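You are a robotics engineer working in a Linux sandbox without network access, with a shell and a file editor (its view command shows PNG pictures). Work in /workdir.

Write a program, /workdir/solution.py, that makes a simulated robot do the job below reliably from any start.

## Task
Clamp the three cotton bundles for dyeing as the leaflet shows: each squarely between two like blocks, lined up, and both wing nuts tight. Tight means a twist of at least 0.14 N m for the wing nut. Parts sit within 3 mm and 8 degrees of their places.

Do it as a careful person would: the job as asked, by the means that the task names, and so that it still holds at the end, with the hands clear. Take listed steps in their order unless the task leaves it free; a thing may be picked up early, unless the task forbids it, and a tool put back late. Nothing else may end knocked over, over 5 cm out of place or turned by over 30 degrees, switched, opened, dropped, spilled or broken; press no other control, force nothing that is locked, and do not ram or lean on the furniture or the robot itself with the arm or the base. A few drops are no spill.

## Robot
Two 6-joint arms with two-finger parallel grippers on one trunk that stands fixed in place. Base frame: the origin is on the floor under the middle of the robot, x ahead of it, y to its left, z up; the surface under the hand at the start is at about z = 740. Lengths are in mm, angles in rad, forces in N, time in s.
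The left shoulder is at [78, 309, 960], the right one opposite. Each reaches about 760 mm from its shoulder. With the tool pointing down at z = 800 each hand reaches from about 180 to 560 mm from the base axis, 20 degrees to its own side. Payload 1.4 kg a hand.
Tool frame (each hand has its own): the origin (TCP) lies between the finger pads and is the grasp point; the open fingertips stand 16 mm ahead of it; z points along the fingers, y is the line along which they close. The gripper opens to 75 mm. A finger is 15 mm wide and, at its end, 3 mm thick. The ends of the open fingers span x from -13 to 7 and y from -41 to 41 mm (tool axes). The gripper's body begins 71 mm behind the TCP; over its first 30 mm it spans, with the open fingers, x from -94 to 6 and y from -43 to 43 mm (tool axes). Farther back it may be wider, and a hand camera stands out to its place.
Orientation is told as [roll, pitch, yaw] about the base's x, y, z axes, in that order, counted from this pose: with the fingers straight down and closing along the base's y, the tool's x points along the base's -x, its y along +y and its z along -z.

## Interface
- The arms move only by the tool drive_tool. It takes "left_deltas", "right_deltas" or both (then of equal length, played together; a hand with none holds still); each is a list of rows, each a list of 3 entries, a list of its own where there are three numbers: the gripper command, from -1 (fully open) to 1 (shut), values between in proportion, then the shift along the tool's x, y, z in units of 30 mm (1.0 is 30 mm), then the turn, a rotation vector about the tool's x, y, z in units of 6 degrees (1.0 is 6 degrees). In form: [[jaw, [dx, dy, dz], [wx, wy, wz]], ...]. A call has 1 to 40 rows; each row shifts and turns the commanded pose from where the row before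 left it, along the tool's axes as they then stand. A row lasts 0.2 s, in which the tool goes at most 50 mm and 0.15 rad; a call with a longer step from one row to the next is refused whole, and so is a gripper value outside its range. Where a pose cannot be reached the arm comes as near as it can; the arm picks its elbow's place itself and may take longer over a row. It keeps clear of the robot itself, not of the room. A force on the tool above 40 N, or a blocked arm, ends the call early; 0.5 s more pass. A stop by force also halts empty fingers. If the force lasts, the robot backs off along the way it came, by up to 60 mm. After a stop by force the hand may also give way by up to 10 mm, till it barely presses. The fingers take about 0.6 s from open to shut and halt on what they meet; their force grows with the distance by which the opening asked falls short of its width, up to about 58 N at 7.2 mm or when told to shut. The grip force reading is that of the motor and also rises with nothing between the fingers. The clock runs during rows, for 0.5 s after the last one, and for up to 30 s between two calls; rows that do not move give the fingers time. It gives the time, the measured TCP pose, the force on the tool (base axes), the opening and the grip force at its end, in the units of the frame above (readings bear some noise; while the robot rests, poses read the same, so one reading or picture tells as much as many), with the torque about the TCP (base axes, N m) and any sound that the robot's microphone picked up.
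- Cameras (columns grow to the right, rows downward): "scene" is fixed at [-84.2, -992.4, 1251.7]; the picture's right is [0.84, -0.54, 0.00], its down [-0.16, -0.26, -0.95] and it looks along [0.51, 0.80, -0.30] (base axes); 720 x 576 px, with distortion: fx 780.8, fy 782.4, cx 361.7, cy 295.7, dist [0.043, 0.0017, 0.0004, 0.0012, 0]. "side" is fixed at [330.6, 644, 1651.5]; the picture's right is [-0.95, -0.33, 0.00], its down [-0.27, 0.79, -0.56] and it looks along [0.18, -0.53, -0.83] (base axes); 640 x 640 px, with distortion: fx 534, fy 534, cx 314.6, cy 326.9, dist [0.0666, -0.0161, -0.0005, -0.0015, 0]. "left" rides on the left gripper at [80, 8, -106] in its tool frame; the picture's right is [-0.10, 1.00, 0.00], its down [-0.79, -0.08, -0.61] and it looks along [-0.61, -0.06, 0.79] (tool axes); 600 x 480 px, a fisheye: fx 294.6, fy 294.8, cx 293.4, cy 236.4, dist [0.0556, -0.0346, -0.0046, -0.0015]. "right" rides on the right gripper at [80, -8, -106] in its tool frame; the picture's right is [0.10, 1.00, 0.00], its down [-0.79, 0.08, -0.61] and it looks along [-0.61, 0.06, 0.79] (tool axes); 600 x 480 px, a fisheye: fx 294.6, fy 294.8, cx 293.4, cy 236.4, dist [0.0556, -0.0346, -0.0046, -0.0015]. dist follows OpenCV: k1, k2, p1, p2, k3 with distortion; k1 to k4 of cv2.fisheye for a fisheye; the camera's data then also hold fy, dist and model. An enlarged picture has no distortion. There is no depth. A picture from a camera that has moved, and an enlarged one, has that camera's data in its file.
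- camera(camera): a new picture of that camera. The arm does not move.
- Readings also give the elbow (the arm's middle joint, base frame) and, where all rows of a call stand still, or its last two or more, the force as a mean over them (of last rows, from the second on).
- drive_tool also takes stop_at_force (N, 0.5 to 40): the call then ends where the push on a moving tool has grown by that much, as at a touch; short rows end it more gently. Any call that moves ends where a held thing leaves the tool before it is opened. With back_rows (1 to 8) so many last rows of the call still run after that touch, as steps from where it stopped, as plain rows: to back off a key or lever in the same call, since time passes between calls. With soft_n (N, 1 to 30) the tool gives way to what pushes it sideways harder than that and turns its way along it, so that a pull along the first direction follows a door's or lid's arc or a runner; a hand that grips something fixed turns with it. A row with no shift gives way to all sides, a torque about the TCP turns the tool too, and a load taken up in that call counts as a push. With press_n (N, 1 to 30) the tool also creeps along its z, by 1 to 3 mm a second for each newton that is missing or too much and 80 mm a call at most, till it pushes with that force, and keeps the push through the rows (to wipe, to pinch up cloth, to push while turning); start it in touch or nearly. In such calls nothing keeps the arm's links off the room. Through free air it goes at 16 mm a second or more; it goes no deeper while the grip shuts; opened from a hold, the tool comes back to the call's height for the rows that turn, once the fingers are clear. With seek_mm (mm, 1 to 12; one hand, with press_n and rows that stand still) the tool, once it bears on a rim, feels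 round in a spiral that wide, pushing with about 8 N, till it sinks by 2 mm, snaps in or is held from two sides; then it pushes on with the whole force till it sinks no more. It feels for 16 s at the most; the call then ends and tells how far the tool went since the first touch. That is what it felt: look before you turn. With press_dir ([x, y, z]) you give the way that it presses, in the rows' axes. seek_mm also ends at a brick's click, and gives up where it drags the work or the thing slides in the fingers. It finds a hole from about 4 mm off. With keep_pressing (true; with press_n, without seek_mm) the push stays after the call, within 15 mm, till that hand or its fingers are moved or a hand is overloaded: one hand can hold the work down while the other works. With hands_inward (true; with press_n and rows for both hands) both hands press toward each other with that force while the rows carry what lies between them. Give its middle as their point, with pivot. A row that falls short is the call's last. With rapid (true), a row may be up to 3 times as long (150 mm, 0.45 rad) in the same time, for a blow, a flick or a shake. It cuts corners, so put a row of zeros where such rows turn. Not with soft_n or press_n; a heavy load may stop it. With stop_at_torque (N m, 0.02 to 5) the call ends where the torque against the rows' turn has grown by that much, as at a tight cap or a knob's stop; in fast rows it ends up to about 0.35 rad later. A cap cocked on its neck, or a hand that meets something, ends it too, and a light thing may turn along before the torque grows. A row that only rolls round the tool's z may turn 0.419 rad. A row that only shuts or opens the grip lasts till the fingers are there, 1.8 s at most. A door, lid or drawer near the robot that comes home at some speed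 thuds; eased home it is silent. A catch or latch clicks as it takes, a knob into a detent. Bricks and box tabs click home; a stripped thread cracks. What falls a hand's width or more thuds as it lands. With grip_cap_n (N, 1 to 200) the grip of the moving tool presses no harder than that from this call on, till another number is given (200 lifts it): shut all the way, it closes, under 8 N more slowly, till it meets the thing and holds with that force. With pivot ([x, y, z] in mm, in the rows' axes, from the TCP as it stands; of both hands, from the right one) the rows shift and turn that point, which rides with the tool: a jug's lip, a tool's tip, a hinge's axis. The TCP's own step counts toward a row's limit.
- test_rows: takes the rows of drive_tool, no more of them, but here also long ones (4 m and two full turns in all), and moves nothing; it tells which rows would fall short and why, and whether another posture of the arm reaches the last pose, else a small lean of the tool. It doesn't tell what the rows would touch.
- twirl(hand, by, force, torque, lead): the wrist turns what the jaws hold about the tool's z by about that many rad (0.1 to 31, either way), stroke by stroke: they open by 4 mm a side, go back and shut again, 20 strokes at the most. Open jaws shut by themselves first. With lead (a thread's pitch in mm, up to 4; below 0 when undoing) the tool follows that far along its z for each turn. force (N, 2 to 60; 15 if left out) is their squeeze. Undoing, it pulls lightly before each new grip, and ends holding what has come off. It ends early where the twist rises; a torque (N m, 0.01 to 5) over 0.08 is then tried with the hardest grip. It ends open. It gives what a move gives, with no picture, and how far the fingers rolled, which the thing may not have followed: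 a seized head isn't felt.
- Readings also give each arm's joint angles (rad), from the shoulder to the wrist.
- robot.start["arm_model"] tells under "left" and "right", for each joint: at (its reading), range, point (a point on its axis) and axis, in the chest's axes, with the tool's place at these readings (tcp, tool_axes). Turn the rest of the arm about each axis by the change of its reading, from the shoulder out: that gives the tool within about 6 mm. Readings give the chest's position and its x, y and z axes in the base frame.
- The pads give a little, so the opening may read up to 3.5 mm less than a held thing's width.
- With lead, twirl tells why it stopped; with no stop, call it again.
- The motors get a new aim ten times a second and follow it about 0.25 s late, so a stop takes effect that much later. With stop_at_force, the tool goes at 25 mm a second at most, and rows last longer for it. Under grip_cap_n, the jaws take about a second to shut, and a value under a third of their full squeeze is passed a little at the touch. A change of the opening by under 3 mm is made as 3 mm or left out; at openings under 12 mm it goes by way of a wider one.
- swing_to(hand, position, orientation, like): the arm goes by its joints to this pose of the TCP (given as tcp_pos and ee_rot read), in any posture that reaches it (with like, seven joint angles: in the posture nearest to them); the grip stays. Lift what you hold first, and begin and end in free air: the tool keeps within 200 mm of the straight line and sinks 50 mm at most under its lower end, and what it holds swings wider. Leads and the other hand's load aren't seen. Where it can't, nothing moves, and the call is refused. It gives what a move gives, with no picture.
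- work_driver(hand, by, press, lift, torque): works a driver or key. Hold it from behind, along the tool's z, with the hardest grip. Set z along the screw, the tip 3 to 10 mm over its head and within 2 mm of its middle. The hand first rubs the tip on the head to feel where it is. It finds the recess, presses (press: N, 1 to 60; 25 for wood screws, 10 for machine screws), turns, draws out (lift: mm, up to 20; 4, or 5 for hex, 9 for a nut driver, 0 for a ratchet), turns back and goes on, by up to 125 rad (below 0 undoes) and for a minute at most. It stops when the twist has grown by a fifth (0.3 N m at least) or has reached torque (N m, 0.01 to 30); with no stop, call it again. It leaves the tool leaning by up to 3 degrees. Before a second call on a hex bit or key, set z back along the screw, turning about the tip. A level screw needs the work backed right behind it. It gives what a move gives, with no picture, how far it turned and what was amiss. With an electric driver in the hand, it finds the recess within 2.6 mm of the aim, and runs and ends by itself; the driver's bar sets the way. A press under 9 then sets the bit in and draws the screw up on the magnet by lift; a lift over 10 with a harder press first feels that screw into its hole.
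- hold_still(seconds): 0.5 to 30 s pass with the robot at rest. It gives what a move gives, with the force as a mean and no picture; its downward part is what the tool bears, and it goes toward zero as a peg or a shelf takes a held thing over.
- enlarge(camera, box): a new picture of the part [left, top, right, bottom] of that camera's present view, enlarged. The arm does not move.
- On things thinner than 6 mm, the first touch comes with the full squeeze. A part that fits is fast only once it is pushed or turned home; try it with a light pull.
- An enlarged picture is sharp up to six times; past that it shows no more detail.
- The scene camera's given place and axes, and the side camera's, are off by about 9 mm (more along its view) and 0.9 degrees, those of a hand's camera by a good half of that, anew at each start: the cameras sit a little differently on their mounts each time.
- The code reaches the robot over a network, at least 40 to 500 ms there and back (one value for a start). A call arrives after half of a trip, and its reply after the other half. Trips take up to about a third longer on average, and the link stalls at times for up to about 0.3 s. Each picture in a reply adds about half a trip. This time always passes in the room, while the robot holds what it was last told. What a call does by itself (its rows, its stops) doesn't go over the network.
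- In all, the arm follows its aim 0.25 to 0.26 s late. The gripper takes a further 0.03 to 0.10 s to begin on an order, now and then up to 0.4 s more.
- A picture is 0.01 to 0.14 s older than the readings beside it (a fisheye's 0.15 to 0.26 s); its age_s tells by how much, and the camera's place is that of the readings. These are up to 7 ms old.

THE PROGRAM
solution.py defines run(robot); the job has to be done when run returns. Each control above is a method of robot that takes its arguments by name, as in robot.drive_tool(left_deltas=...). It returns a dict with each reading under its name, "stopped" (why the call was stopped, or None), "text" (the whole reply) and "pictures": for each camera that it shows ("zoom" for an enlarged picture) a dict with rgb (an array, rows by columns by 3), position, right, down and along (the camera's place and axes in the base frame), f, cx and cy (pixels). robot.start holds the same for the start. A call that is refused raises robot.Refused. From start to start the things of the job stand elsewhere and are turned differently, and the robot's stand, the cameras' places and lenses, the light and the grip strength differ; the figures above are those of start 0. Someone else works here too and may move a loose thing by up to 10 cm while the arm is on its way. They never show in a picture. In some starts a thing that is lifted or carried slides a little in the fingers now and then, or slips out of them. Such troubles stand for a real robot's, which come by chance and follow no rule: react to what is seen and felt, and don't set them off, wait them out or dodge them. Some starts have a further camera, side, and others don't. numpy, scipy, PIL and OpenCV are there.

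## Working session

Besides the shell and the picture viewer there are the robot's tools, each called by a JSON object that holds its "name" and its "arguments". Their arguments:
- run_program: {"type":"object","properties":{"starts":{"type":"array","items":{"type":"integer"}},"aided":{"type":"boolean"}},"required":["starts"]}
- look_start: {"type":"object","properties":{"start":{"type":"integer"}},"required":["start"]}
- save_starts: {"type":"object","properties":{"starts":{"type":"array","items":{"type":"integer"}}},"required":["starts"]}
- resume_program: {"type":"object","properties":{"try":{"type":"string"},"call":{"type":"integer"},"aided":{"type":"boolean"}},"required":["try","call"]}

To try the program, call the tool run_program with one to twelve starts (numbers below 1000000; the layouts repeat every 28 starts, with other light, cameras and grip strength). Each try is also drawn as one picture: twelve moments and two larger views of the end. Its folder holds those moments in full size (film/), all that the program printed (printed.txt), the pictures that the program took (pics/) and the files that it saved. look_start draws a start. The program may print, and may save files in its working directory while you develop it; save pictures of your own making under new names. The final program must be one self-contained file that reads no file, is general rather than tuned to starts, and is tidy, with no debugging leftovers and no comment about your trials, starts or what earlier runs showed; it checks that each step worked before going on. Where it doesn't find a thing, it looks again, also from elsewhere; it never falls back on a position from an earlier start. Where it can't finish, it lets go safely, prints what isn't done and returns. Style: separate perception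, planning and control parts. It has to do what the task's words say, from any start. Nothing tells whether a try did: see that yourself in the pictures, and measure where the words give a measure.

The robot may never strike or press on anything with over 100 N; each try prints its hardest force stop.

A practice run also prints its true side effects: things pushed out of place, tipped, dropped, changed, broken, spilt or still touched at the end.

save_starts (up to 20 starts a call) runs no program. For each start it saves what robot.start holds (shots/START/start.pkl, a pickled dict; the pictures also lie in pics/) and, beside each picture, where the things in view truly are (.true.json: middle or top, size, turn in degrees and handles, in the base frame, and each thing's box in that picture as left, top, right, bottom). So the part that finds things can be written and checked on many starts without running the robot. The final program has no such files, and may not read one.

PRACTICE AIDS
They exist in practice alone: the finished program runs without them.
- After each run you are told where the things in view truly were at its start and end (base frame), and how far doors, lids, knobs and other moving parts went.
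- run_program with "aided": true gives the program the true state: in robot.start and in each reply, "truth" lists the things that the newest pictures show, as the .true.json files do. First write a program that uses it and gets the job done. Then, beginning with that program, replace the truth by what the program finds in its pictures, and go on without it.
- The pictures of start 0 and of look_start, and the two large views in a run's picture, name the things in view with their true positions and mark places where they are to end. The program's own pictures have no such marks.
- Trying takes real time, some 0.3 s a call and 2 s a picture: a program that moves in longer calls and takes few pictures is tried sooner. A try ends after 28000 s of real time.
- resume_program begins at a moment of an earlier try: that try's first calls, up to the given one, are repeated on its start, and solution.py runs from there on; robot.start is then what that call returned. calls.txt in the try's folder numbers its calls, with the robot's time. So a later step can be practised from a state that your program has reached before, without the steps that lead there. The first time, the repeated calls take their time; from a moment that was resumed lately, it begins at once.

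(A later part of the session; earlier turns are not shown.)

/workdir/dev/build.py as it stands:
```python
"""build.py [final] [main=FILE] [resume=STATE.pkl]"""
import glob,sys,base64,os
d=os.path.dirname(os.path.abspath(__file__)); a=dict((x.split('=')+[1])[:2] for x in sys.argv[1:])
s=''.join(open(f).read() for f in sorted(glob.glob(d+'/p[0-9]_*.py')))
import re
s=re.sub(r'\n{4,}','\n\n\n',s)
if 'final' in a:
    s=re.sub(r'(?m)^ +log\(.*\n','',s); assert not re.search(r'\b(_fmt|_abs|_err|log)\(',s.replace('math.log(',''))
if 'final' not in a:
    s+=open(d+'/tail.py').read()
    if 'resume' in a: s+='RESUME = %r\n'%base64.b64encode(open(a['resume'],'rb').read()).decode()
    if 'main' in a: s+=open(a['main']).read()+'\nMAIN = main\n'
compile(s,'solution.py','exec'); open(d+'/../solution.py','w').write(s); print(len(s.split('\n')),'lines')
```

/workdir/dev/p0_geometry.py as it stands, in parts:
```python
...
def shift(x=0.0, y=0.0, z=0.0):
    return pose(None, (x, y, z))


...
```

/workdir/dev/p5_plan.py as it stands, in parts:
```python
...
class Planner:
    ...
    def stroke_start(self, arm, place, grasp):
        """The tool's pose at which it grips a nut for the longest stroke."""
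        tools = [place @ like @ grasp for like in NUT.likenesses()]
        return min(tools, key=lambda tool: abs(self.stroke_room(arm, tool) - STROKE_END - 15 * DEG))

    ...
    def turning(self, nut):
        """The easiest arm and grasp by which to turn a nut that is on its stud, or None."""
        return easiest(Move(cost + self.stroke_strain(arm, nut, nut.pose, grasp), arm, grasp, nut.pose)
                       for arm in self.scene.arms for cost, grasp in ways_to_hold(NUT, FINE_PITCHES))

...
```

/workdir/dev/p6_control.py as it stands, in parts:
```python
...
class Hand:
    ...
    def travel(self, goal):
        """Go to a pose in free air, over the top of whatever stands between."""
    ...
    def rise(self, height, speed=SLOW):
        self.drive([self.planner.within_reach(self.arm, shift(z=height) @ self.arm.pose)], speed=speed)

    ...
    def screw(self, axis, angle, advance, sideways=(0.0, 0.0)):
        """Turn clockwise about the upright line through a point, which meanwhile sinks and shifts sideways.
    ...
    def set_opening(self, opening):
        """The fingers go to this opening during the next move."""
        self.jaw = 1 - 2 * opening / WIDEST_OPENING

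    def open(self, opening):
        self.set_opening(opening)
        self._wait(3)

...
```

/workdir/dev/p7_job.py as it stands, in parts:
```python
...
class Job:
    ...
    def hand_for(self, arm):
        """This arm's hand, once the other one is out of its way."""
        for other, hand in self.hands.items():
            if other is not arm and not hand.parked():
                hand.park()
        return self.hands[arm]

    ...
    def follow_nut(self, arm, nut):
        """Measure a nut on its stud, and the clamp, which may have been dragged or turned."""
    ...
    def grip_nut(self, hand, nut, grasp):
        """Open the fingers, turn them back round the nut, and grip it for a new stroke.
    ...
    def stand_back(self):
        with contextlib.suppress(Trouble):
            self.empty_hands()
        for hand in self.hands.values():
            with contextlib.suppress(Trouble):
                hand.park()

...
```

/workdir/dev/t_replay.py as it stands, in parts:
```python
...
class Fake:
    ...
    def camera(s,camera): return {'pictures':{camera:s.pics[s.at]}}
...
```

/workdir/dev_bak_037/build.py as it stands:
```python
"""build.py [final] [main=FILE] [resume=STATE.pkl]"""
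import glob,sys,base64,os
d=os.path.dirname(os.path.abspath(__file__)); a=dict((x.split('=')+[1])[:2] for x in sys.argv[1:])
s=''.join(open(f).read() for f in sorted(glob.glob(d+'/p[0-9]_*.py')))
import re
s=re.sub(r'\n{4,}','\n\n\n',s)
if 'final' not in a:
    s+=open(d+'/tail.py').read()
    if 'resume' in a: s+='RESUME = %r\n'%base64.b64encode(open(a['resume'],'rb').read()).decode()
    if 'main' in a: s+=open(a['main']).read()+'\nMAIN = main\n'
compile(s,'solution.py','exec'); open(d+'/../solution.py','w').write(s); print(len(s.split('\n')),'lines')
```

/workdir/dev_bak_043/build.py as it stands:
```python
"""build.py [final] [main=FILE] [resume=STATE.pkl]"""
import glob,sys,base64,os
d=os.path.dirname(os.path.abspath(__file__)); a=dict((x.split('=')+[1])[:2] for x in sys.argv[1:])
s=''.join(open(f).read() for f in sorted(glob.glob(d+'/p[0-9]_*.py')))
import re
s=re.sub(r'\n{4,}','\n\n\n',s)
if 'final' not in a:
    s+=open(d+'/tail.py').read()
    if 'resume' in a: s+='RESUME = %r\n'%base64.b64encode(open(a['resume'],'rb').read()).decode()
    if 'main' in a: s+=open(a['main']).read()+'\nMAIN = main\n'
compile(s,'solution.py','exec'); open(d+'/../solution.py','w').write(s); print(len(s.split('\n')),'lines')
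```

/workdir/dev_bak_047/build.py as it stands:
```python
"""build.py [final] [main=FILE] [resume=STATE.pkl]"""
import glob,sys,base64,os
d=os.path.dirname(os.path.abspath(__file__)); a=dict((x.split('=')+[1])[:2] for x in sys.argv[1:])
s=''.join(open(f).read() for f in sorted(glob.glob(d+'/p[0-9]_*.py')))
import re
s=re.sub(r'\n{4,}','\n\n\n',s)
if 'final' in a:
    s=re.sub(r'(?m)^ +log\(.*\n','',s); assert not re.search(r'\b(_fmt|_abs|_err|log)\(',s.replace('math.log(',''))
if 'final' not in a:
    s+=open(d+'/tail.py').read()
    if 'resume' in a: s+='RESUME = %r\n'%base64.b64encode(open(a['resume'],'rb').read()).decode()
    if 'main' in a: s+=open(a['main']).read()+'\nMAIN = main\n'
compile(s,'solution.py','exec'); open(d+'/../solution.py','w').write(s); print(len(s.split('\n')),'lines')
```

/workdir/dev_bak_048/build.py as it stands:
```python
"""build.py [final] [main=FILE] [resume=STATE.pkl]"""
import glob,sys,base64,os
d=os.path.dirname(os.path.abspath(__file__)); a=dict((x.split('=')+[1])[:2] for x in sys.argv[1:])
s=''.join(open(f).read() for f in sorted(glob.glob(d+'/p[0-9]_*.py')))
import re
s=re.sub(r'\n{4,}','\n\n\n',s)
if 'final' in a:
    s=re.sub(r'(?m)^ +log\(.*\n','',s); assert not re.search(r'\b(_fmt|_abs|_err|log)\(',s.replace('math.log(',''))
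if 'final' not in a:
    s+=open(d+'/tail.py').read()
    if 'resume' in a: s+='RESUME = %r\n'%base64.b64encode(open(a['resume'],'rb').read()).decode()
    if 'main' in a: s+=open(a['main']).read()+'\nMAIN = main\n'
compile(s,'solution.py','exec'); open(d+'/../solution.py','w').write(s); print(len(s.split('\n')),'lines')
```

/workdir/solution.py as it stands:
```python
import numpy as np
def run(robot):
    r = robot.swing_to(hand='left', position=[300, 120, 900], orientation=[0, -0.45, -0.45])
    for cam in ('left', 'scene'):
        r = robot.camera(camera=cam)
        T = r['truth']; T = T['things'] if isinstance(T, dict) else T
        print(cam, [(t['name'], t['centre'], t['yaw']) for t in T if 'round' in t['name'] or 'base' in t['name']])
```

```bash
cd /workdir/dev && cat > m_recheck.py <<'EOF'
def main(job):
    px = job.scene.robot
    def angles():
        T = px.camera(camera='scene').get('truth'); T = T['things'] if isinstance(T, dict) else T
        b = [t for t in T if 'base' in t['name'].split()][0]
        return [(t['yaw'] - b['yaw'] + 180) % 360 - 180 for t in T if 'nut' in t['name'].split()], b['yaw']
    for slot in job.slots[-2:]:
        nut, move = slot.part, job.planner.turning(slot.part)
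        hand = job.hand_for(move.arm)
        hand.set_opening(GRIPS['nut'].release)
        hand.travel(shift(z=30) @ job.planner.stroke_start(hand.arm, nut.pose, move.grasp))
        job.follow_nut(hand.arm, nut)
        job.grip_nut(hand, nut, move.grasp)
        print(slot.label, angles())
        for _ in range(6):
            turned, torque = hand.screw(nut.position, 3 * DEG, 0.1)
            print('   %.1f deg  %.2f Nm' % (turned / DEG, torque), angles())
        hand.open(GRIPS['nut'].release); hand.rise(LOOK_HEIGHT)
        slot.tight = True
    job.stand_back()
EOF
python build.py main=m_recheck.py resume=../runs/048_start63/state_0658.pkl
```

```text
2375 lines
```

{"name": "resume_program", "arguments": {"try": "048_start63", "call": 658, "aided": true}}

```text
start 63: the program ran to its end; ended at 1307 s after 36 calls; force stops 0; side effects: dc nut is still touched; picture: runs/051_start63/film.png
truly, at the start (base frame, mm): dye clamp base middle [445.0, 219.0, 784.0], turned 77.0 degrees; round resist block middle [299.0, 427.0, 748.0], turned -97.0 degrees; round resist block middle [449.0, 488.0, 748.0], turned -133.0 degrees; folded cotton bundle middle [539.0, -17.0, 750.0], turned -28.0 degrees; square resist block middle [270.0, 492.0, 748.0], turned -49.0 degrees; square resist block middle [501.0, 591.0, 748.0], turned 49.0 degrees; folded cotton bundle middle [450.0, -48.0, 750.0], turned -62.0 degrees; triangle resist block middle [421.0, 618.0, 748.0], turned -56.0 degrees; triangle resist block middle [364.0, 425.0, 748.0], turned -73.0 degrees; folded cotton bundle middle [438.0, -232.0, 750.0], turned -90.0 degrees; clamp bar middle [581.0, 341.0, 746.0], turned -93.0 degrees; wing nut middle [369.0, -64.0, 750.0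], turned -64.0 degrees; wing nut middle [319.0, -66.0, 750.0], turned -71.0 degrees
truly, at the end (base frame, mm): dye clamp base middle [488.0, 201.0, 784.0], turned 56.0 degrees; round resist block middle [445.0, 138.0, 796.0], turned -172.0 degrees; round resist block middle [445.0, 138.0, 760.0], turned -130.0 degrees; folded cotton bundle middle [488.0, 199.0, 778.0], turned -34.0 degrees; square resist block middle [489.0, 200.0, 796.0], turned 146.0 degrees; square resist block middle [489.0, 200.0, 760.0], turned -34.0 degrees; folded cotton bundle middle [444.0, 137.0, 778.0], turned -125.0 degrees; triangle resist block middle [540.0, 263.0, 760.0], turned -64.0 degrees; triangle resist block middle [539.0, 264.0, 796.0], turned -64.0 degrees; folded cotton bundle middle [531.0, 263.0, 778.0], turned 56.0 degrees; clamp bar middle [488.0, 200.0, 810.0], turned -124.0 degrees; wing nut middle [561.0, 309.0, 826.0], turned -39.0 degrees; wing nut middle [416.0, 93.0, 826.0], turned -128.0 degrees; dye clamp leaflet middle [759.0, 222.0, 873.0], turned -83.0 degrees; centre medallion middle [355.0, -665.0, 744.0], turned -90.0 degrees; red fabric petal middle [301.0, -765.0, 746.0], turned -88.0 degrees
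wing nut by the round blocks ([-96.0, 176.0], 76.0)
   0.7 deg  0.36 Nm ([-96.0, 176.0], 76.0)
   3.5 deg  0.27 Nm ([-95.0, 177.0], 72.0)
   2.9 deg  0.28 Nm ([-96.0, 176.0], 70.0)
   3.2 deg  0.25 Nm ([-95.0, 177.0], 66.0)
   3.2 deg  0.26 Nm ([-95.0, 176.0], 63.0)
   2.8 deg  0.28 Nm ([-96.0, 176.0], 61.0)
<run_path>.Trouble: the fingers missed the wings
ro(-0 0|-0) sq(-0 -1|0) tr(-1 -1|-0) bu(-2 1|-1) bu(-2 -1|0) bu(-1 -1|0) ro(-0 0|-0) sq(-0 -1|0) tr(-1 0|-0) ba(-1 -1|0) nu(0 -1|826) nu(0 -0|826)
calls 694 sim 1306.3 cpu 13 missing []
```

```bash
cd /workdir/dev && python build.py
```

```text
2352 lines
```

{"name": "run_program", "arguments": {"starts": [112,113,114,115,116,117,118,119,120,121,122,123], "aided": true}}

```text
start 112: the program ran to its end; ended at 1612 s after 812 calls; force stops 0; side effects: none; picture: runs/052_start112/film.png
truly, at the start (base frame, mm): dye clamp base middle [471.0, 164.0, 784.0], turned 112.0 degrees; round resist block middle [446.0, 381.0, 748.0], turned -107.0 degrees; round resist block middle [591.0, 423.0, 748.0], turned -81.0 degrees; folded cotton bundle middle [555.0, -46.0, 750.0], turned -11.0 degrees; square resist block middle [373.0, 444.0, 748.0], turned -38.0 degrees; square resist block middle [584.0, 513.0, 748.0], turned -95.0 degrees; folded cotton bundle middle [499.0, -128.0, 750.0], turned -88.0 degrees; triangle resist block middle [433.0, 502.0, 748.0], turned -84.0 degrees; triangle resist block middle [624.0, 249.0, 748.0], turned -71.0 degrees; folded cotton bundle middle [565.0, -320.0, 750.0], turned -94.0 degrees; clamp bar middle [661.0, -140.0, 746.0], turned 95.0 degrees; wing nut middle [393.0, -43.0, 750.0], turned 12.0 degrees; wing nut middle [355.0, -219.0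, 750.0], turned -27.0 degrees
truly, at the end (base frame, mm): dye clamp base middle [423.0, 163.0, 784.0], turned 93.0 degrees; round resist block middle [427.0, 87.0, 760.0], turned 157.0 degrees; round resist block middle [426.0, 87.0, 796.0], turned -127.0 degrees; folded cotton bundle middle [420.0, 238.0, 778.0], turned -88.0 degrees; square resist block middle [424.0, 162.0, 760.0], turned -87.0 degrees; square resist block middle [423.0, 163.0, 796.0], turned -87.0 degrees; folded cotton bundle middle [424.0, 163.0, 778.0], turned -87.0 degrees; triangle resist block middle [428.0, 233.0, 760.0], turned -148.0 degrees; triangle resist block middle [428.0, 244.0, 796.0], turned -28.0 degrees; folded cotton bundle middle [427.0, 87.0, 778.0], turned 3.0 degrees; clamp bar middle [423.0, 163.0, 810.0], turned 93.0 degrees; wing nut middle [429.0, 33.0, 826.0], turned 139.0 degrees; wing nut middle [417.0, 293.0, 826.0], turned -41.0 degrees; centre medallion middle [455.0, -715.0, 744.0], turned -90.0 degrees; red fabric petal middle [401.0, -815.0, 746.0], turned -88.0 degrees
The three bundles are clamped and both wing nuts are tight.
ro(-0 -0|-0) sq(-1 -1|0) tr(-1 -2|-1) bu(-0 -0|0) bu(-0 -1|0) bu(-1 -1|-1) ro(-0 1|-0) sq(0 0|0) tr(-1 -2|-1) ba(0 0|0) nu(-0 1|826) nu(0 -1|826)
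calls 812 sim 1611.5 cpu 285 missing []

start 113: the program ran to its end; ended at 1680 s after 921 calls; force stops 0; side effects: none; picture: runs/052_start113/film.png
truly, at the start (base frame, mm): dye clamp base middle [596.0, -214.0, 784.0], turned -74.0 degrees; round resist block middle [405.0, 373.0, 748.0], turned -85.0 degrees; round resist block middle [464.0, 436.0, 748.0], turned -112.0 degrees; folded cotton bundle middle [456.0, -95.0, 750.0], turned -14.0 degrees; square resist block middle [317.0, 445.0, 748.0], turned -75.0 degrees; square resist block middle [479.0, 568.0, 748.0], turned 135.0 degrees; folded cotton bundle middle [441.0, -198.0, 750.0], turned -99.0 degrees; triangle resist block middle [329.0, 545.0, 748.0], turned -87.0 degrees; triangle resist block middle [352.0, 297.0, 748.0], turned -97.0 degrees; folded cotton bundle middle [402.0, -313.0, 750.0], turned -114.0 degrees; clamp bar middle [585.0, 261.0, 746.0], turned 90.0 degrees; wing nut middle [297.0, -98.0, 750.0], turned -144.0 degrees; wing nut middle [358.0, -92.0, 750.0], turned -89.0 degrees
truly, at the end (base frame, mm): dye clamp base middle [460.0, -192.0, 784.0], turned -79.0 degrees; round resist block middle [445.0, -119.0, 796.0], turned -156.0 degrees; round resist block middle [445.0, -118.0, 760.0], turned 170.0 degrees; folded cotton bundle middle [459.0, -192.0, 778.0], turned -78.0 degrees; square resist block middle [460.0, -193.0, 760.0], turned 102.0 degrees; square resist block middle [460.0, -192.0, 796.0], turned -78.0 degrees; folded cotton bundle middle [445.0, -118.0, 778.0], turned 11.0 degrees; triangle resist block middle [478.0, -266.0, 796.0], turned -78.0 degrees; triangle resist block middle [478.0, -266.0, 760.0], turned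 -79.0 degrees; folded cotton bundle middle [475.0, -265.0, 778.0], turned -168.0 degrees; clamp bar middle [460.0, -192.0, 810.0], turned -78.0 degrees; wing nut middle [434.0, -65.0, 826.0], turned 70.0 degrees; wing nut middle [486.0, -320.0, 826.0], turned -7.0 degrees; centre medallion middle [405.0, -715.0, 744.0], turned -90.0 degrees; red fabric petal middle [351.0, -815.0, 746.0], turned -88.0 degrees
The three bundles are clamped and both wing nuts are tight.
ro(0 -1|-0) sq(1 -0|1) tr(0 1|0) bu(0 -1|0) bu(-0 -1|1) bu(-1 1|1) ro(1 -1|0) sq(0 0|1) tr(0 1|1) ba(0 0|1) nu(0 -1|826) nu(1 1|826)
calls 921 sim 1679.5 cpu 275 missing []

start 114: the program ran to its end; ended at 1513 s after 747 calls; force stops 0; side effects: none; picture: runs/052_start114/film.png
truly, at the start (base frame, mm): dye clamp base middle [468.0, 145.0, 784.0], turned 136.0 degrees; round resist block middle [365.0, 339.0, 748.0], turned -174.0 degrees; round resist block middle [571.0, 455.0, 748.0], turned 18.0 degrees; folded cotton bundle middle [523.0, -58.0, 750.0], turned -61.0 degrees; square resist block middle [554.0, 311.0, 748.0], turned -95.0 degrees; square resist block middle [591.0, 520.0, 748.0], turned -85.0 degrees; folded cotton bundle middle [601.0, -213.0, 750.0], turned -115.0 degrees; triangle resist block middle [444.0, 534.0, 748.0], turned -47.0 degrees; triangle resist block middle [471.0, 381.0, 748.0], turned 76.0 degrees; folded cotton bundle middle [470.0, -299.0, 750.0], turned -88.0 degrees; clamp bar middle [687.0, 72.0, 746.0], turned -72.0 degrees; wing nut middle [392.0, -53.0, 750.0], turned -131.0 degrees; wing nut middle [456.0, -185.0, 750.0], turned -92.0 degrees
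truly, at the end (base frame, mm): dye clamp base middle [393.0, 142.0, 784.0], turned 95.0 degrees; round resist block middle [400.0, 65.0, 796.0], turned 109.0 degrees; round resist block middle [399.0, 66.0, 760.0], turned -68.0 degrees; folded cotton bundle middle [399.0, 66.0, 778.0], turned 4.0 degrees; square resist block middle [393.0, 141.0, 760.0], turned -86.0 degrees; square resist block middle [394.0, 141.0, 796.0], turned -86.0 degrees; folded cotton bundle middle [387.0, 219.0, 778.0], turned -176.0 degrees; triangle resist block middle [394.0, 223.0, 796.0], turned -26.0 degrees; triangle resist block middle [385.0, 217.0, 760.0], turned 94.0 degrees; folded cotton bundle middle [392.0, 142.0, 778.0], turned -86.0 degrees; clamp bar middle [393.0, 141.0, 810.0], turned -85.0 degrees; wing nut middle [383.0, 271.0, 826.0], turned -95.0 degrees; wing nut middle [404.0, 12.0, 826.0], turned -35.0 degrees; centre medallion middle [455.0, -715.0, 744.0], turned -90.0 degrees; red fabric petal middle [401.0, -815.0, 746.0], turned -88.0 degrees
The three bundles are clamped and both wing nuts are tight.
ro(-0 1|-0) sq(-1 0|-1) tr(-1 -1|-1) bu(-0 1|-1) bu(0 1|-1) bu(1 -1|-1) ro(-1 -0|-0) sq(-1 -1|-1) tr(-1 -1|-1) ba(-1 0|0) nu(-0 0|826) nu(-1 -1|826)
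calls 747 sim 1512.9 cpu 233 missing []

start 115: the program ran to its end; ended at 1479 s after 755 calls; force stops 0; side effects: none; picture: runs/052_start115/film.png
truly, at the start (base frame, mm): dye clamp base middle [483.0, 265.0, 784.0], turned 120.0 degrees; round resist block middle [430.0, 481.0, 748.0], turned -86.0 degrees; round resist block middle [520.0, 542.0, 748.0], turned -115.0 degrees; folded cotton bundle middle [557.0, 15.0, 750.0], turned -104.0 degrees; square resist block middle [456.0, 571.0, 748.0], turned -98.0 degrees; square resist block middle [526.0, 675.0, 748.0], turned -146.0 degrees; folded cotton bundle middle [591.0, -83.0, 750.0], turned 104.0 degrees; triangle resist block middle [387.0, 614.0, 748.0], turned -104.0 degrees; triangle resist block middle [508.0, 474.0, 748.0], turned -66.0 degrees; folded cotton bundle middle [548.0, -223.0, 750.0], turned -66.0 degrees; clamp bar middle [688.0, 353.0, 746.0], turned -107.0 degrees; wing nut middle [519.0, -59.0, 750.0], turned 75.0 degrees; wing nut middle [470.0, 38.0, 750.0], turned 20.0 degrees
truly, at the end (base frame, mm): dye clamp base middle [443.0, 291.0, 784.0], turned 117.0 degrees; round resist block middle [476.0, 222.0, 796.0], turned -146.0 degrees; round resist block middle [477.0, 222.0, 760.0], turned 158.0 degrees; folded cotton bundle middle [476.0, 222.0, 778.0], turned -153.0 degrees; square resist block middle [443.0, 290.0, 760.0], turned -64.0 degrees; square resist block middle [443.0, 289.0, 796.0], turned -154.0 degrees; folded cotton bundle middle [408.0, 360.0, 778.0], turned 26.0 degrees; triangle resist block middle [418.0, 357.0, 796.0], turned -125.0 degrees; triangle resist block middle [418.0, 357.0, 760.0], turned -124.0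 degrees; folded cotton bundle middle [442.0, 290.0, 778.0], turned -64.0 degrees; clamp bar middle [443.0, 290.0, 810.0], turned -63.0 degrees; wing nut middle [384.0, 407.0, 826.0], turned 125.0 degrees; wing nut middle [501.0, 175.0, 826.0], turned 157.0 degrees; centre medallion middle [455.0, -615.0, 744.0], turned -90.0 degrees; red fabric petal middle [401.0, -715.0, 746.0], turned -88.0 degrees; blue fabric petal middle [506.0, -716.0, 746.0], turned -79.0 degrees
The three bundles are clamped and both wing nuts are tight.
ro(-1 1|-0) sq(-1 0|-1) tr(-0 -1|-1) bu(-0 2|0) bu(-0 1|-1) bu(1 -0|-1) ro(-0 2|-0) sq(-2 1|-1) tr(-0 -1|-2) ba(-1 0|0) nu(0 1|826) nu(0 -0|826)
calls 755 sim 1478.6 cpu 243 missing []

start 116: the program ran to its end; ended at 1474 s after 732 calls; force stops 0; side effects: none; picture: runs/052_start116/film.png
truly, at the start (base frame, mm): dye clamp base middle [475.0, 152.0, 784.0], turned -74.0 degrees; round resist block middle [421.0, 408.0, 748.0], turned -65.0 degrees; round resist block middle [487.0, 374.0, 748.0], turned -110.0 degrees; folded cotton bundle middle [708.0, 17.0, 750.0], turned -122.0 degrees; square resist block middle [398.0, 480.0, 748.0], turned 69.0 degrees; square resist block middle [574.0, 513.0, 748.0], turned -88.0 degrees; folded cotton bundle middle [612.0, -104.0, 750.0], turned -14.0 degrees; triangle resist block middle [470.0, 595.0, 748.0], turned -88.0 degrees; triangle resist block middle [623.0, 329.0, 748.0], turned -105.0 degrees; folded cotton bundle middle [557.0, -210.0, 750.0], turned -127.0 degrees; clamp bar middle [701.0, 370.0, 746.0], turned 86.0 degrees; wing nut middle [418.0, -95.0, 750.0], turned -155.0 degrees; wing nut middle [467.0, -147.0, 750.0], turned -55.0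 degrees
truly, at the end (base frame, mm): dye clamp base middle [427.0, 170.0, 784.0], turned -93.0 degrees; round resist block middle [431.0, 245.0, 796.0], turned -86.0 degrees; round resist block middle [431.0, 245.0, 760.0], turned 169.0 degrees; folded cotton bundle middle [423.0, 95.0, 778.0], turned 177.0 degrees; square resist block middle [427.0, 169.0, 760.0], turned -3.0 degrees; square resist block middle [427.0, 169.0, 796.0], turned -93.0 degrees; folded cotton bundle middle [427.0, 169.0, 778.0], turned 87.0 degrees; triangle resist block middle [416.0, 89.0, 760.0], turned 147.0 degrees; triangle resist block middle [425.0, 94.0, 796.0], turned -93.0 degrees; folded cotton bundle middle [431.0, 245.0, 778.0], turned 87.0 degrees; clamp bar middle [426.0, 169.0, 810.0], turned 87.0 degrees; wing nut middle [434.0, 299.0, 826.0], turned -88.0 degrees; wing nut middle [420.0, 40.0, 826.0], turned -81.0 degrees; centre medallion middle [505.0, -665.0, 744.0], turned -90.0 degrees; red fabric petal middle [451.0, -765.0, 746.0], turned -88.0 degrees
The three bundles are clamped and both wing nuts are tight.
ro(1 0|0) sq(1 0|0) tr(0 0|-0) bu(1 0|0) bu(1 0|0) bu(-1 -0|0) ro(1 0|-0) sq(1 0|0) tr(0 -0|0) ba(1 -1|0) nu(1 0|826) nu(0 -0|826)
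calls 732 sim 1473.9 cpu 245 missing []

start 117: the program ran to its end; ended at 1317 s after 718 calls; force stops 0; side effects: none; picture: runs/052_start117/film.png
truly, at the start (base frame, mm): dye clamp base middle [361.0, 117.0, 784.0], turned -116.0 degrees; round resist block middle [311.0, 328.0, 748.0], turned -59.0 degrees; round resist block middle [478.0, 478.0, 748.0], turned -82.0 degrees; folded cotton bundle middle [477.0, -81.0, 750.0], turned -86.0 degrees; square resist block middle [288.0, 395.0, 748.0], turned -84.0 degrees; square resist block middle [401.0, 486.0, 748.0], turned -80.0 degrees; folded cotton bundle middle [392.0, -142.0, 750.0], turned -109.0 degrees; triangle resist block middle [323.0, 502.0, 748.0], turned 93.0 degrees; triangle resist block middle [374.0, 329.0, 748.0], turned -84.0 degrees; folded cotton bundle middle [535.0, -304.0, 750.0], turned -95.0 degrees; clamp bar middle [531.0, 146.0, 746.0], turned 99.0 degrees; wing nut middle [324.0, -123.0, 750.0], turned -108.0 degrees; wing nut middle [415.0, -236.0, 750.0], turned -37.0 degrees
truly, at the end (base frame, mm): dye clamp base middle [357.0, 117.0, 784.0], turned -117.0 degrees; round resist block middle [392.0, 185.0, 760.0], turned -162.0 degrees; round resist block middle [393.0, 184.0, 796.0], turned -118.0 degrees; folded cotton bundle middle [323.0, 49.0, 778.0], turned -28.0 degrees; square resist block middle [357.0, 117.0, 796.0], turned 154.0 degrees; square resist block middle [357.0, 117.0, 760.0], turned -118.0 degrees; folded cotton bundle middle [391.0, 184.0, 778.0], turned -28.0 degrees; triangle resist block middle [318.0, 57.0, 796.0], turned 2.0 degrees; triangle resist block middle [314.0, 47.0, 760.0], turned 122.0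 degrees; folded cotton bundle middle [357.0, 116.0, 778.0], turned -28.0 degrees; clamp bar middle [357.0, 117.0, 810.0], turned 63.0 degrees; wing nut middle [417.0, 232.0, 826.0], turned -101.0 degrees; wing nut middle [297.0, 2.0, 826.0], turned -61.0 degrees; centre medallion middle [355.0, -715.0, 744.0], turned -90.0 degrees; red fabric petal middle [301.0, -815.0, 746.0], turned -88.0 degrees
The three bundles are clamped and both wing nuts are tight.
ro(-0 0|0) sq(0 0|-1) tr(1 1|-1) bu(1 -0|-1) bu(1 0|-1) bu(0 1|-1) ro(-0 2|-0) sq(0 0|1) tr(1 -0|-1) ba(0 0|0) nu(0 1|826) nu(-0 -1|826)
calls 718 sim 1316.9 cpu 214 missing []

start 118: the program ran to its end; ended at 1558 s after 688 calls; force stops 0; side effects: none; picture: runs/052_start118/film.png
truly, at the start (base frame, mm): dye clamp base middle [486.0, 227.0, 784.0], turned 79.0 degrees; round resist block middle [303.0, 360.0, 748.0], turned -53.0 degrees; round resist block middle [366.0, 436.0, 748.0], turned -92.0 degrees; folded cotton bundle middle [336.0, 2.0, 750.0], turned -107.0 degrees; square resist block middle [452.0, 499.0, 748.0], turned -50.0 degrees; square resist block middle [544.0, 612.0, 748.0], turned -80.0 degrees; folded cotton bundle middle [559.0, -117.0, 750.0], turned -111.0 degrees; triangle resist block middle [321.0, 546.0, 748.0], turned -53.0 degrees; triangle resist block middle [446.0, 425.0, 748.0], turned -85.0 degrees; folded cotton bundle middle [520.0, -247.0, 750.0], turned -68.0 degrees; clamp bar middle [618.0, 165.0, 746.0], turned 99.0 degrees; wing nut middle [346.0, -82.0, 750.0], turned -138.0 degrees; wing nut middle [388.0, -159.0, 750.0], turned -77.0 degrees
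truly, at the end (base frame, mm): dye clamp base middle [486.0, 225.0, 784.0], turned 78.0 degrees; round resist block middle [470.0, 151.0, 796.0], turned -98.0 degrees; round resist block middle [470.0, 151.0, 760.0], turned -61.0 degrees; folded cotton bundle middle [470.0, 152.0, 778.0], turned 168.0 degrees; square resist block middle [486.0, 225.0, 760.0], turned -102.0 degrees; square resist block middle [486.0, 225.0, 796.0], turned -103.0 degrees; folded cotton bundle middle [501.0, 300.0, 778.0], turned -12.0 degrees; triangle resist block middle [510.0, 303.0, 796.0], turned -42.0 degrees; triangle resist block middle [509.0, 303.0, 760.0], turned -42.0 degrees; folded cotton bundle middle [486.0, 225.0, 778.0], turned -12.0 degrees; clamp bar middle [485.0, 226.0, 810.0], turned 78.0 degrees; wing nut middle [459.0, 98.0, 826.0], turned -33.0 degrees; wing nut middle [513.0, 353.0, 826.0], turned -98.0 degrees; centre medallion middle [405.0, -665.0, 744.0], turned -90.0 degrees; red fabric petal middle [351.0, -765.0, 746.0], turned -88.0 degrees; blue fabric petal middle [456.0, -766.0, 746.0], turned -79.0 degrees
The three bundles are clamped and both wing nuts are tight.
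ro(0 0|-0) sq(0 0|0) tr(-0 1|0) bu(1 0|0) bu(0 0|0) bu(0 1|0) ro(0 0|0) sq(0 0|-1) tr(-0 -0|0) ba(1 1|0) nu(0 0|826) nu(1 0|826)
calls 688 sim 1557.3 cpu 217 missing []

start 119: the program ran to its end; ended at 1245 s after 673 calls; force stops 0; side effects: none; picture: runs/052_start119/film.png
truly, at the start (base frame, mm): dye clamp base middle [445.0, 219.0, 784.0], turned 77.0 degrees; round resist block middle [299.0, 427.0, 748.0], turned -97.0 degrees; round resist block middle [449.0, 488.0, 748.0], turned -133.0 degrees; folded cotton bundle middle [539.0, -17.0, 750.0], turned -28.0 degrees; square resist block middle [270.0, 492.0, 748.0], turned -49.0 degrees; square resist block middle [501.0, 591.0, 748.0], turned 49.0 degrees; folded cotton bundle middle [450.0, -48.0, 750.0], turned -62.0 degrees; triangle resist block middle [421.0, 618.0, 748.0], turned -56.0 degrees; triangle resist block middle [364.0, 425.0, 748.0], turned -73.0 degrees; folded cotton bundle middle [438.0, -232.0, 750.0], turned -90.0 degrees; clamp bar middle [581.0, 341.0, 746.0], turned -93.0 degrees; wing nut middle [369.0, -64.0, 750.0], turned -64.0 degrees; wing nut middle [319.0, -66.0, 750.0], turned -71.0 degrees
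truly, at the end (base frame, mm): dye clamp base middle [450.0, 216.0, 784.0], turned 68.0 degrees; round resist block middle [422.0, 145.0, 760.0], turned 118.0 degrees; round resist block middle [421.0, 145.0, 796.0], turned 179.0 degrees; folded cotton bundle middle [450.0, 215.0, 778.0], turned -22.0 degrees; square resist block middle [450.0, 215.0, 796.0], turned 157.0 degrees; square resist block middle [450.0, 215.0, 760.0], turned 68.0 degrees; folded cotton bundle middle [421.0, 145.0, 778.0], turned -112.0 degrees; triangle resist block middle [488.0, 288.0, 760.0], turned -52.0 degrees; triangle resist block middle [487.0, 288.0, 796.0], turned -52.0 degrees; folded cotton bundle middle [479.0, 284.0, 778.0], turned 157.0 degrees; clamp bar middle [450.0, 217.0, 810.0], turned -112.0 degrees; wing nut middle [499.0, 336.0, 826.0], turned -16.0 degrees; wing nut middle [402.0, 95.0, 826.0], turned -110.0 degrees; centre medallion middle [355.0, -665.0, 744.0], turned -90.0 degrees; red fabric petal middle [301.0, -765.0, 746.0], turned -88.0 degrees; blue fabric petal middle [406.0, -766.0, 746.0], turned -79.0 degrees
The three bundles are clamped and both wing nuts are tight.
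ro(-0 -1|0) sq(-1 -0|0) tr(-0 -1|-0) bu(-1 0|0) bu(-1 -0|0) bu(-2 -1|-1) ro(-1 0|-0) sq(-1 -0|-1) tr(-1 -0|-0) ba(1 0|0) nu(-0 -1|826) nu(-0 -0|826)
calls 673 sim 1245.2 cpu 213 missing []

start 120: the program ran to its end; ended at 1481 s after 678 calls; force stops 0; side effects: none; picture: runs/052_start120/film.png
truly, at the start (base frame, mm): dye clamp base middle [391.0, 47.0, 784.0], turned -71.0 degrees; round resist block middle [382.0, 247.0, 748.0], turned 77.0 degrees; round resist block middle [549.0, 430.0, 748.0], turned -90.0 degrees; folded cotton bundle middle [451.0, -162.0, 750.0], turned -161.0 degrees; square resist block middle [408.0, 369.0, 748.0], turned 99.0 degrees; square resist block middle [432.0, 499.0, 748.0], turned -68.0 degrees; folded cotton bundle middle [532.0, -241.0, 750.0], turned -103.0 degrees; triangle resist block middle [336.0, 387.0, 748.0], turned 84.0 degrees; triangle resist block middle [501.0, 247.0, 748.0], turned -49.0 degrees; folded cotton bundle middle [446.0, -374.0, 750.0], turned -69.0 degrees; clamp bar middle [586.0, -15.0, 746.0], turned 85.0 degrees; wing nut middle [340.0, -193.0, 750.0], turned -141.0 degrees; wing nut middle [436.0, -297.0, 750.0], turned -6.0 degrees
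truly, at the end (base frame, mm): dye clamp base middle [325.0, 43.0, 784.0], turned -96.0 degrees; round resist block middle [332.0, 119.0, 796.0], turned 13.0 degrees; round resist block middle [332.0, 119.0, 760.0], turned 174.0 degrees; folded cotton bundle middle [332.0, 120.0, 778.0], turned -96.0 degrees; square resist block middle [325.0, 44.0, 760.0], turned 85.0 degrees; square resist block middle [325.0, 44.0, 796.0], turned -95.0 degrees; folded cotton bundle middle [326.0, 43.0, 778.0], turned -5.0 degrees; triangle resist block middle [312.0, -25.0, 796.0], turned 25.0 degrees; triangle resist block middle [320.0, -32.0, 760.0], turned -95.0 degrees; folded cotton bundle middle [318.0, -31.0, 778.0], turned -6.0 degrees; clamp bar middle [325.0, 44.0, 810.0], turned 85.0 degrees; wing nut middle [338.0, 173.0, 826.0], turned -98.0 degrees; wing nut middle [312.0, -86.0, 826.0], turned 20.0 degrees; centre medallion middle [405.0, -765.0, 744.0], turned -90.0 degrees
The three bundles are clamped and both wing nuts are tight.
ro(-0 -1|0) sq(-1 -0|1) tr(-1 1|1) bu(-1 -1|0) bu(-0 1|1) bu(-2 1|0) ro(-0 -1|0) sq(-1 -0|1) tr(-2 1|1) ba(-1 -0|1) nu(-1 -1|826) nu(-0 1|826)
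calls 678 sim 1480.8 cpu 217 missing []

start 121: the program ran to its end; ended at 1328 s after 620 calls; force stops 0; side effects: none; picture: runs/052_start121/film.png
truly, at the start (base frame, mm): dye clamp base middle [384.0, 201.0, 784.0], turned 53.0 degrees; round resist block middle [352.0, 422.0, 748.0], turned -126.0 degrees; round resist block middle [492.0, 451.0, 748.0], turned -138.0 degrees; folded cotton bundle middle [440.0, -50.0, 750.0], turned 139.0 degrees; square resist block middle [336.0, 491.0, 748.0], turned -49.0 degrees; square resist block middle [418.0, 604.0, 748.0], turned 114.0 degrees; folded cotton bundle middle [529.0, -31.0, 750.0], turned 41.0 degrees; triangle resist block middle [258.0, 567.0, 748.0], turned -71.0 degrees; triangle resist block middle [419.0, 416.0, 748.0], turned -177.0 degrees; folded cotton bundle middle [536.0, -197.0, 750.0], turned 27.0 degrees; clamp bar middle [570.0, 184.0, 746.0], turned -78.0 degrees; wing nut middle [279.0, -34.0, 750.0], turned -114.0 degrees; wing nut middle [341.0, -63.0, 750.0], turned -85.0 degrees
truly, at the end (base frame, mm): dye clamp base middle [385.0, 199.0, 784.0], turned 52.0 degrees; round resist block middle [337.0, 139.0, 796.0], turned 178.0 degrees; round resist block middle [337.0, 139.0, 760.0], turned -125.0 degrees; folded cotton bundle middle [385.0, 199.0, 778.0], turned 142.0 degrees; square resist block middle [384.0, 199.0, 760.0], turned -128.0 degrees; square resist block middle [385.0, 199.0, 796.0], turned 51.0 degrees; folded cotton bundle middle [432.0, 257.0, 778.0], turned 141.0 degrees; triangle resist block middle [441.0, 258.0, 760.0], turned -68.0 degrees; triangle resist block middle [434.0, 249.0, 796.0], turned 172.0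 degrees; folded cotton bundle middle [338.0, 140.0, 778.0], turned 51.0 degrees; clamp bar middle [385.0, 200.0, 810.0], turned 52.0 degrees; wing nut middle [465.0, 301.0, 826.0], turned -122.0 degrees; wing nut middle [304.0, 97.0, 826.0], turned 57.0 degrees; centre medallion middle [355.0, -665.0, 744.0], turned -90.0 degrees; red fabric petal middle [301.0, -765.0, 746.0], turned -88.0 degrees; blue fabric petal middle [406.0, -766.0, 746.0], turned -79.0 degrees
The three bundles are clamped and both wing nuts are tight.
ro(-1 1|-0) sq(-1 1|0) tr(-0 -1|-0) bu(1 1|-1) bu(0 0|0) bu(-1 -1|-1) ro(-1 1|-0) sq(0 0|-1) tr(-1 -1|0) ba(1 1|0) nu(-0 1|826) nu(-0 -0|826)
calls 620 sim 1327.8 cpu 187 missing []

start 122: the program ran to its end; ended at 1382 s after 690 calls; force stops 0; side effects: none; picture: runs/052_start122/film.png
truly, at the start (base frame, mm): dye clamp base middle [456.0, 288.0, 784.0], turned 136.0 degrees; round resist block middle [439.0, 466.0, 748.0], turned 171.0 degrees; round resist block middle [632.0, 566.0, 748.0], turned -55.0 degrees; folded cotton bundle middle [513.0, 8.0, 750.0], turned -91.0 degrees; square resist block middle [434.0, 554.0, 748.0], turned -80.0 degrees; square resist block middle [566.0, 652.0, 748.0], turned -119.0 degrees; folded cotton bundle middle [601.0, -49.0, 750.0], turned -118.0 degrees; triangle resist block middle [522.0, 540.0, 748.0], turned -85.0 degrees; triangle resist block middle [547.0, 462.0, 748.0], turned -94.0 degrees; folded cotton bundle middle [420.0, -217.0, 750.0], turned 93.0 degrees; clamp bar middle [662.0, 233.0, 746.0], turned -91.0 degrees; wing nut middle [384.0, 70.0, 750.0], turned 154.0 degrees; wing nut middle [420.0, -79.0, 750.0], turned -73.0 degrees
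truly, at the end (base frame, mm): dye clamp base middle [429.0, 256.0, 784.0], turned 119.0 degrees; round resist block middle [465.0, 189.0, 760.0], turned 91.0 degrees; round resist block middle [464.0, 188.0, 796.0], turned -125.0 degrees; folded cotton bundle middle [465.0, 189.0, 778.0], turned -152.0 degrees; square resist block middle [428.0, 255.0, 760.0], turned -62.0 degrees; square resist block middle [429.0, 255.0, 796.0], turned -152.0 degrees; folded cotton bundle middle [391.0, 323.0, 778.0], turned -152.0 degrees; triangle resist block middle [401.0, 321.0, 760.0], turned -122.0 degrees; triangle resist block middle [401.0, 321.0, 796.0], turned -122.0 degrees; folded cotton bundle middle [428.0, 256.0, 778.0], turned -151.0 degrees; clamp bar middle [428.0, 256.0, 810.0], turned 118.0 degrees; wing nut middle [367.0, 371.0, 826.0], turned -76.0 degrees; wing nut middle [491.0, 142.0, 826.0], turned -27.0 degrees; centre medallion middle [455.0, -615.0, 744.0], turned -90.0 degrees; red fabric petal middle [401.0, -715.0, 746.0], turned -88.0 degrees; blue fabric petal middle [506.0, -716.0, 746.0], turned -79.0 degrees
The three bundles are clamped and both wing nuts are tight.
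ro(-0 1|-0) sq(-0 1|-1) tr(-0 0|-1) bu(-0 1|-1) bu(0 1|0) bu(1 1|-1) ro(-0 2|0) sq(-1 0|-1) tr(-0 0|-1) ba(0 1|-1) nu(0 1|826) nu(1 -2|826)
calls 690 sim 1381.8 cpu 225 missing []

start 123: the program ran to its end; ended at 1224 s after 622 calls; force stops 0; side effects: none; picture: runs/052_start123/film.png
truly, at the start (base frame, mm): dye clamp base middle [358.0, 109.0, 784.0], turned -22.0 degrees; round resist block middle [305.0, 344.0, 748.0], turned -114.0 degrees; round resist block middle [502.0, 472.0, 748.0], turned 134.0 degrees; folded cotton bundle middle [461.0, -37.0, 750.0], turned -70.0 degrees; square resist block middle [318.0, 488.0, 748.0], turned -67.0 degrees; square resist block middle [414.0, 598.0, 748.0], turned -84.0 degrees; folded cotton bundle middle [441.0, -164.0, 750.0], turned -125.0 degrees; triangle resist block middle [289.0, 558.0, 748.0], turned -27.0 degrees; triangle resist block middle [426.0, 452.0, 748.0], turned -94.0 degrees; folded cotton bundle middle [529.0, -280.0, 750.0], turned 150.0 degrees; clamp bar middle [565.0, 252.0, 746.0], turned -83.0 degrees; wing nut middle [390.0, -69.0, 750.0], turned -92.0 degrees; wing nut middle [330.0, -44.0, 750.0], turned 37.0 degrees
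truly, at the end (base frame, mm): dye clamp base middle [415.0, 186.0, 784.0], turned -80.0 degrees; round resist block middle [400.0, 261.0, 796.0], turned -104.0 degrees; round resist block middle [401.0, 261.0, 760.0], turned 51.0 degrees; folded cotton bundle middle [400.0, 261.0, 778.0], turned -80.0 degrees; square resist block middle [415.0, 186.0, 796.0], turned -170.0 degrees; square resist block middle [414.0, 186.0, 760.0], turned -79.0 degrees; folded cotton bundle middle [415.0, 185.0, 778.0], turned 10.0 degrees; triangle resist block middle [423.0, 104.0, 796.0], turned 160.0 degrees; triangle resist block middle [423.0, 105.0, 760.0], turned 161.0 degrees; folded cotton bundle middle [429.0, 111.0, 778.0], turned -169.0 degrees; clamp bar middle [415.0, 187.0, 810.0], turned -80.0 degrees; wing nut middle [438.0, 59.0, 826.0], turned -55.0 degrees; wing nut middle [391.0, 314.0, 826.0], turned 125.0 degrees; centre medallion middle [355.0, -665.0, 744.0], turned -90.0 degrees; red fabric petal middle [301.0, -765.0, 746.0], turned -88.0 degrees; blue fabric petal middle [406.0, -766.0, 746.0], turned -79.0 degrees
The three bundles are clamped and both wing nuts are tight.
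ro(-0 -1|-0) sq(-0 -1|1) tr(-0 1|1) bu(-0 -2|0) bu(1 -0|0) bu(0 1|1) ro(-0 -2|-0) sq(-0 0|-0) tr(1 1|-0) ba(-1 0|0) nu(-0 -1|826) nu(-1 1|826)
calls 622 sim 1224.1 cpu 189 missing []
```

```bash
cd /workdir/runs && for r in 052_* 048_*; do echo "== $r: inserts $(grep -c '> insert' $r/log.txt) takes $(grep -c '> take' $r/log.txt) pressed $(grep -c 'pressed' $r/log.txt) watch $(grep -c ' watch ' $r/log.txt) stir? $(grep -c REFUSED $r/log.txt)"; grep -h -E "TROUBLE|REFUSED|thud|crack" $r/log.txt | cut -c1-150 | awk '!s[$1]++' ; done; cat ../dev/t_plan.py | head -40
```

```text
== 052_start112: inserts 12 takes 21 pressed 2 watch 6 stir? 0
[180 329s] TROUBLE in set_down the bundle is not seen in the hand
[184 337s] TROUBLE in set_down the bundle is not seen in the hand
[201 369s] TROUBLE in set_down the bundle is not seen in the hand
[498 902s] TROUBLE in take the nut is not where it was
== 052_start113: inserts 13 takes 25 pressed 2 watch 6 stir? 0
== 052_start114: inserts 11 takes 16 pressed 2 watch 7 stir? 0
== 052_start115: inserts 9 takes 15 pressed 2 watch 6 stir? 0
[292 497s] TROUBLE in draw_in the bar is not where it was
[307 542s] TROUBLE in draw_in the bar is not where it was
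[322 586s] TROUBLE in draw_in the bar is not where it was
[337 630s] TROUBLE in draw_in the bar is not where it was
== 052_start116: inserts 10 takes 16 pressed 2 watch 6 stir? 0
[311 605s] TROUBLE in take the bar has moved
== 052_start117: inserts 13 takes 17 pressed 2 watch 6 stir? 0
[201 317s] TROUBLE in take the round has moved
== 052_start118: inserts 12 takes 18 pressed 2 watch 7 stir? 0
== 052_start119: inserts 12 takes 17 pressed 2 watch 6 stir? 0
[167 297s] TROUBLE in take the round has moved
== 052_start120: inserts 11 takes 14 pressed 2 watch 8 stir? 0
[283 555s] TROUBLE in draw_in the bar is not where it was
== 052_start121: inserts 9 takes 12 pressed 2 watch 6 stir? 0
== 052_start122: inserts 11 takes 18 pressed 2 watch 6 stir? 0
== 052_start123: inserts 9 takes 14 pressed 2 watch 6 stir? 0
[94 186s] TROUBLE in take the bundle has moved
== 048_start56: inserts 11 takes 18 pressed 2 watch 7 stir? 0
== 048_start57: inserts 11 takes 28 pressed 2 watch 7 stir? 0
[95 201s] TROUBLE in take the square has moved
[439 799s] TROUBLE in take stopped in row 6 (right hand): the held thing left the tool; the commanded pose is now the measured one
[454 838s] TROUBLE in take the bar has moved
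[470 878s] TROUBLE in fit_bar stopped in row 4 (right hand): the held thing left the tool; the commanded pose is now the measured one
[539 1002s] TROUBLE in take the nut has moved
== 048_start60: inserts 12 takes 18 pressed 2 watch 8 stir? 0
[52 116s] TROUBLE in take the square is not where it was
== 048_start61: inserts 12 takes 15 pressed 2 watch 6 stir? 0
== 048_start63: inserts 10 takes 15 pressed 2 watch 8 stir? 0
[142 238s] TROUBLE in take the bundle has moved
== 048_start66: inserts 9 takes 17 pressed 2 watch 7 stir? 0
[61 122s] TROUBLE in take stopped in row 6 (left hand): the held thing left the tool; the commanded pose is now the measured one
[246 408s] TROUBLE in set_down stopped in row 11 (left hand): the held thing left the tool; the commanded pose is now the measured one
from lib import *
from layouts import truth,start
import time
class R: pass
def make(s):
    r=R(); r.start=start(s); sc=Scene(r); T=truth(s); P=[]
    for t in T:
        n=t['name']; k=[k for k in('round','square','triangle','bundle','bar','base','nut') if k in n]
        if not k: continue
        p=[p for p in sc.parts if p.shape.name==k[0] and not p.found][0]; p.put(None,true_pose(t),NUDGED); p.found=True
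    for a in sc.arms: a.errors.value[3]=float(os.environ.get('W',0))*DEG
    for a in sc.arms:
        v=View(r.start['pictures'][a.name]); v.arm=a; sc._note_table(v)
    pts=np.vstack([apply(p.pose,p.shape.corners)[:,:2] for p in sc.parts if p.found])
    o=np.vstack([sc.table_outline,pts]); lo,hi=o.min(0),o.max(0); sc.table_depth=pts[:,0].max()+25
    sc.table_outline=np.float32([(lo[0]+8,lo[1]),(850,lo[1]),(850,max(hi[1],lo[1]+1100)),(lo[0]+8,max(hi[1],lo[1]+1100))])
    return sc,[t for t in T if 'leaflet' in t['name']]
def bring(pl,p,a,out,kept=(),goal=None):
    t0=time.time(); m=pl.relay(p,a,goal,kept)
    if m:
        if p.shape is BAR: out.append('bar>%s%s%d'%(m.arm.name[0],m.goal[:2,3].astype(int),yaw_of(m.goal)/DEG)+'(%.0fs)'%(time.time()-t0))
        p.put(None,m.goal,NUDGED); return True
    d=pl.drag(p,a)
    if d:
        arm,tools=d; step=(apply(tools[-1],(0,0,16))-apply(tools[0],(0,0,16)))*(1,1,0)
        out.append('%s~%s%s tilt%d roll%d(%.0fs)'%(p.shape.name,arm.name[0],step[:2].astype(int),tilt_of(tools[0])/DEG,arm.joints(tools[0])[5]/DEG,time.time()-t0))
        p.put(None,shift(*step)@p.pose,NUDGED); return True
    out.append('STUCK '+p.shape.name+'(%.0fs)'%(time.time()-t0)); return False
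def play(sc,out):
    pl=Planner(sc); b=sc.base
    a=pl.builder(b.pose); st=pl.stretch(a,b.pose)[0]; out+=['stretch',int(st)]
    if st>0:
        path,way=pl.base_move()
        if path is None: out+=['NO BASE MOVE']; return
        for p in way: bring(pl,p,pl.builder(path[-1]),out,[(BASE,q) for q in path])
        m=pl.stud_grasp(path); out+=['->',(path[-1]-b.pose)[:2,3].astype(int),int(wrap(yaw_of(path[-1])-yaw_of(b.pose))/DEG),[p.shape.name for p in way],m.arm.name if m else 'NO STUD']
        b.put(None,path[-1],NUDGED); a=pl.builder(b.pose)
    out+=[a.name,'|']; rel=0
    for sl in leaflet_slots():
        for n in range(5):
```

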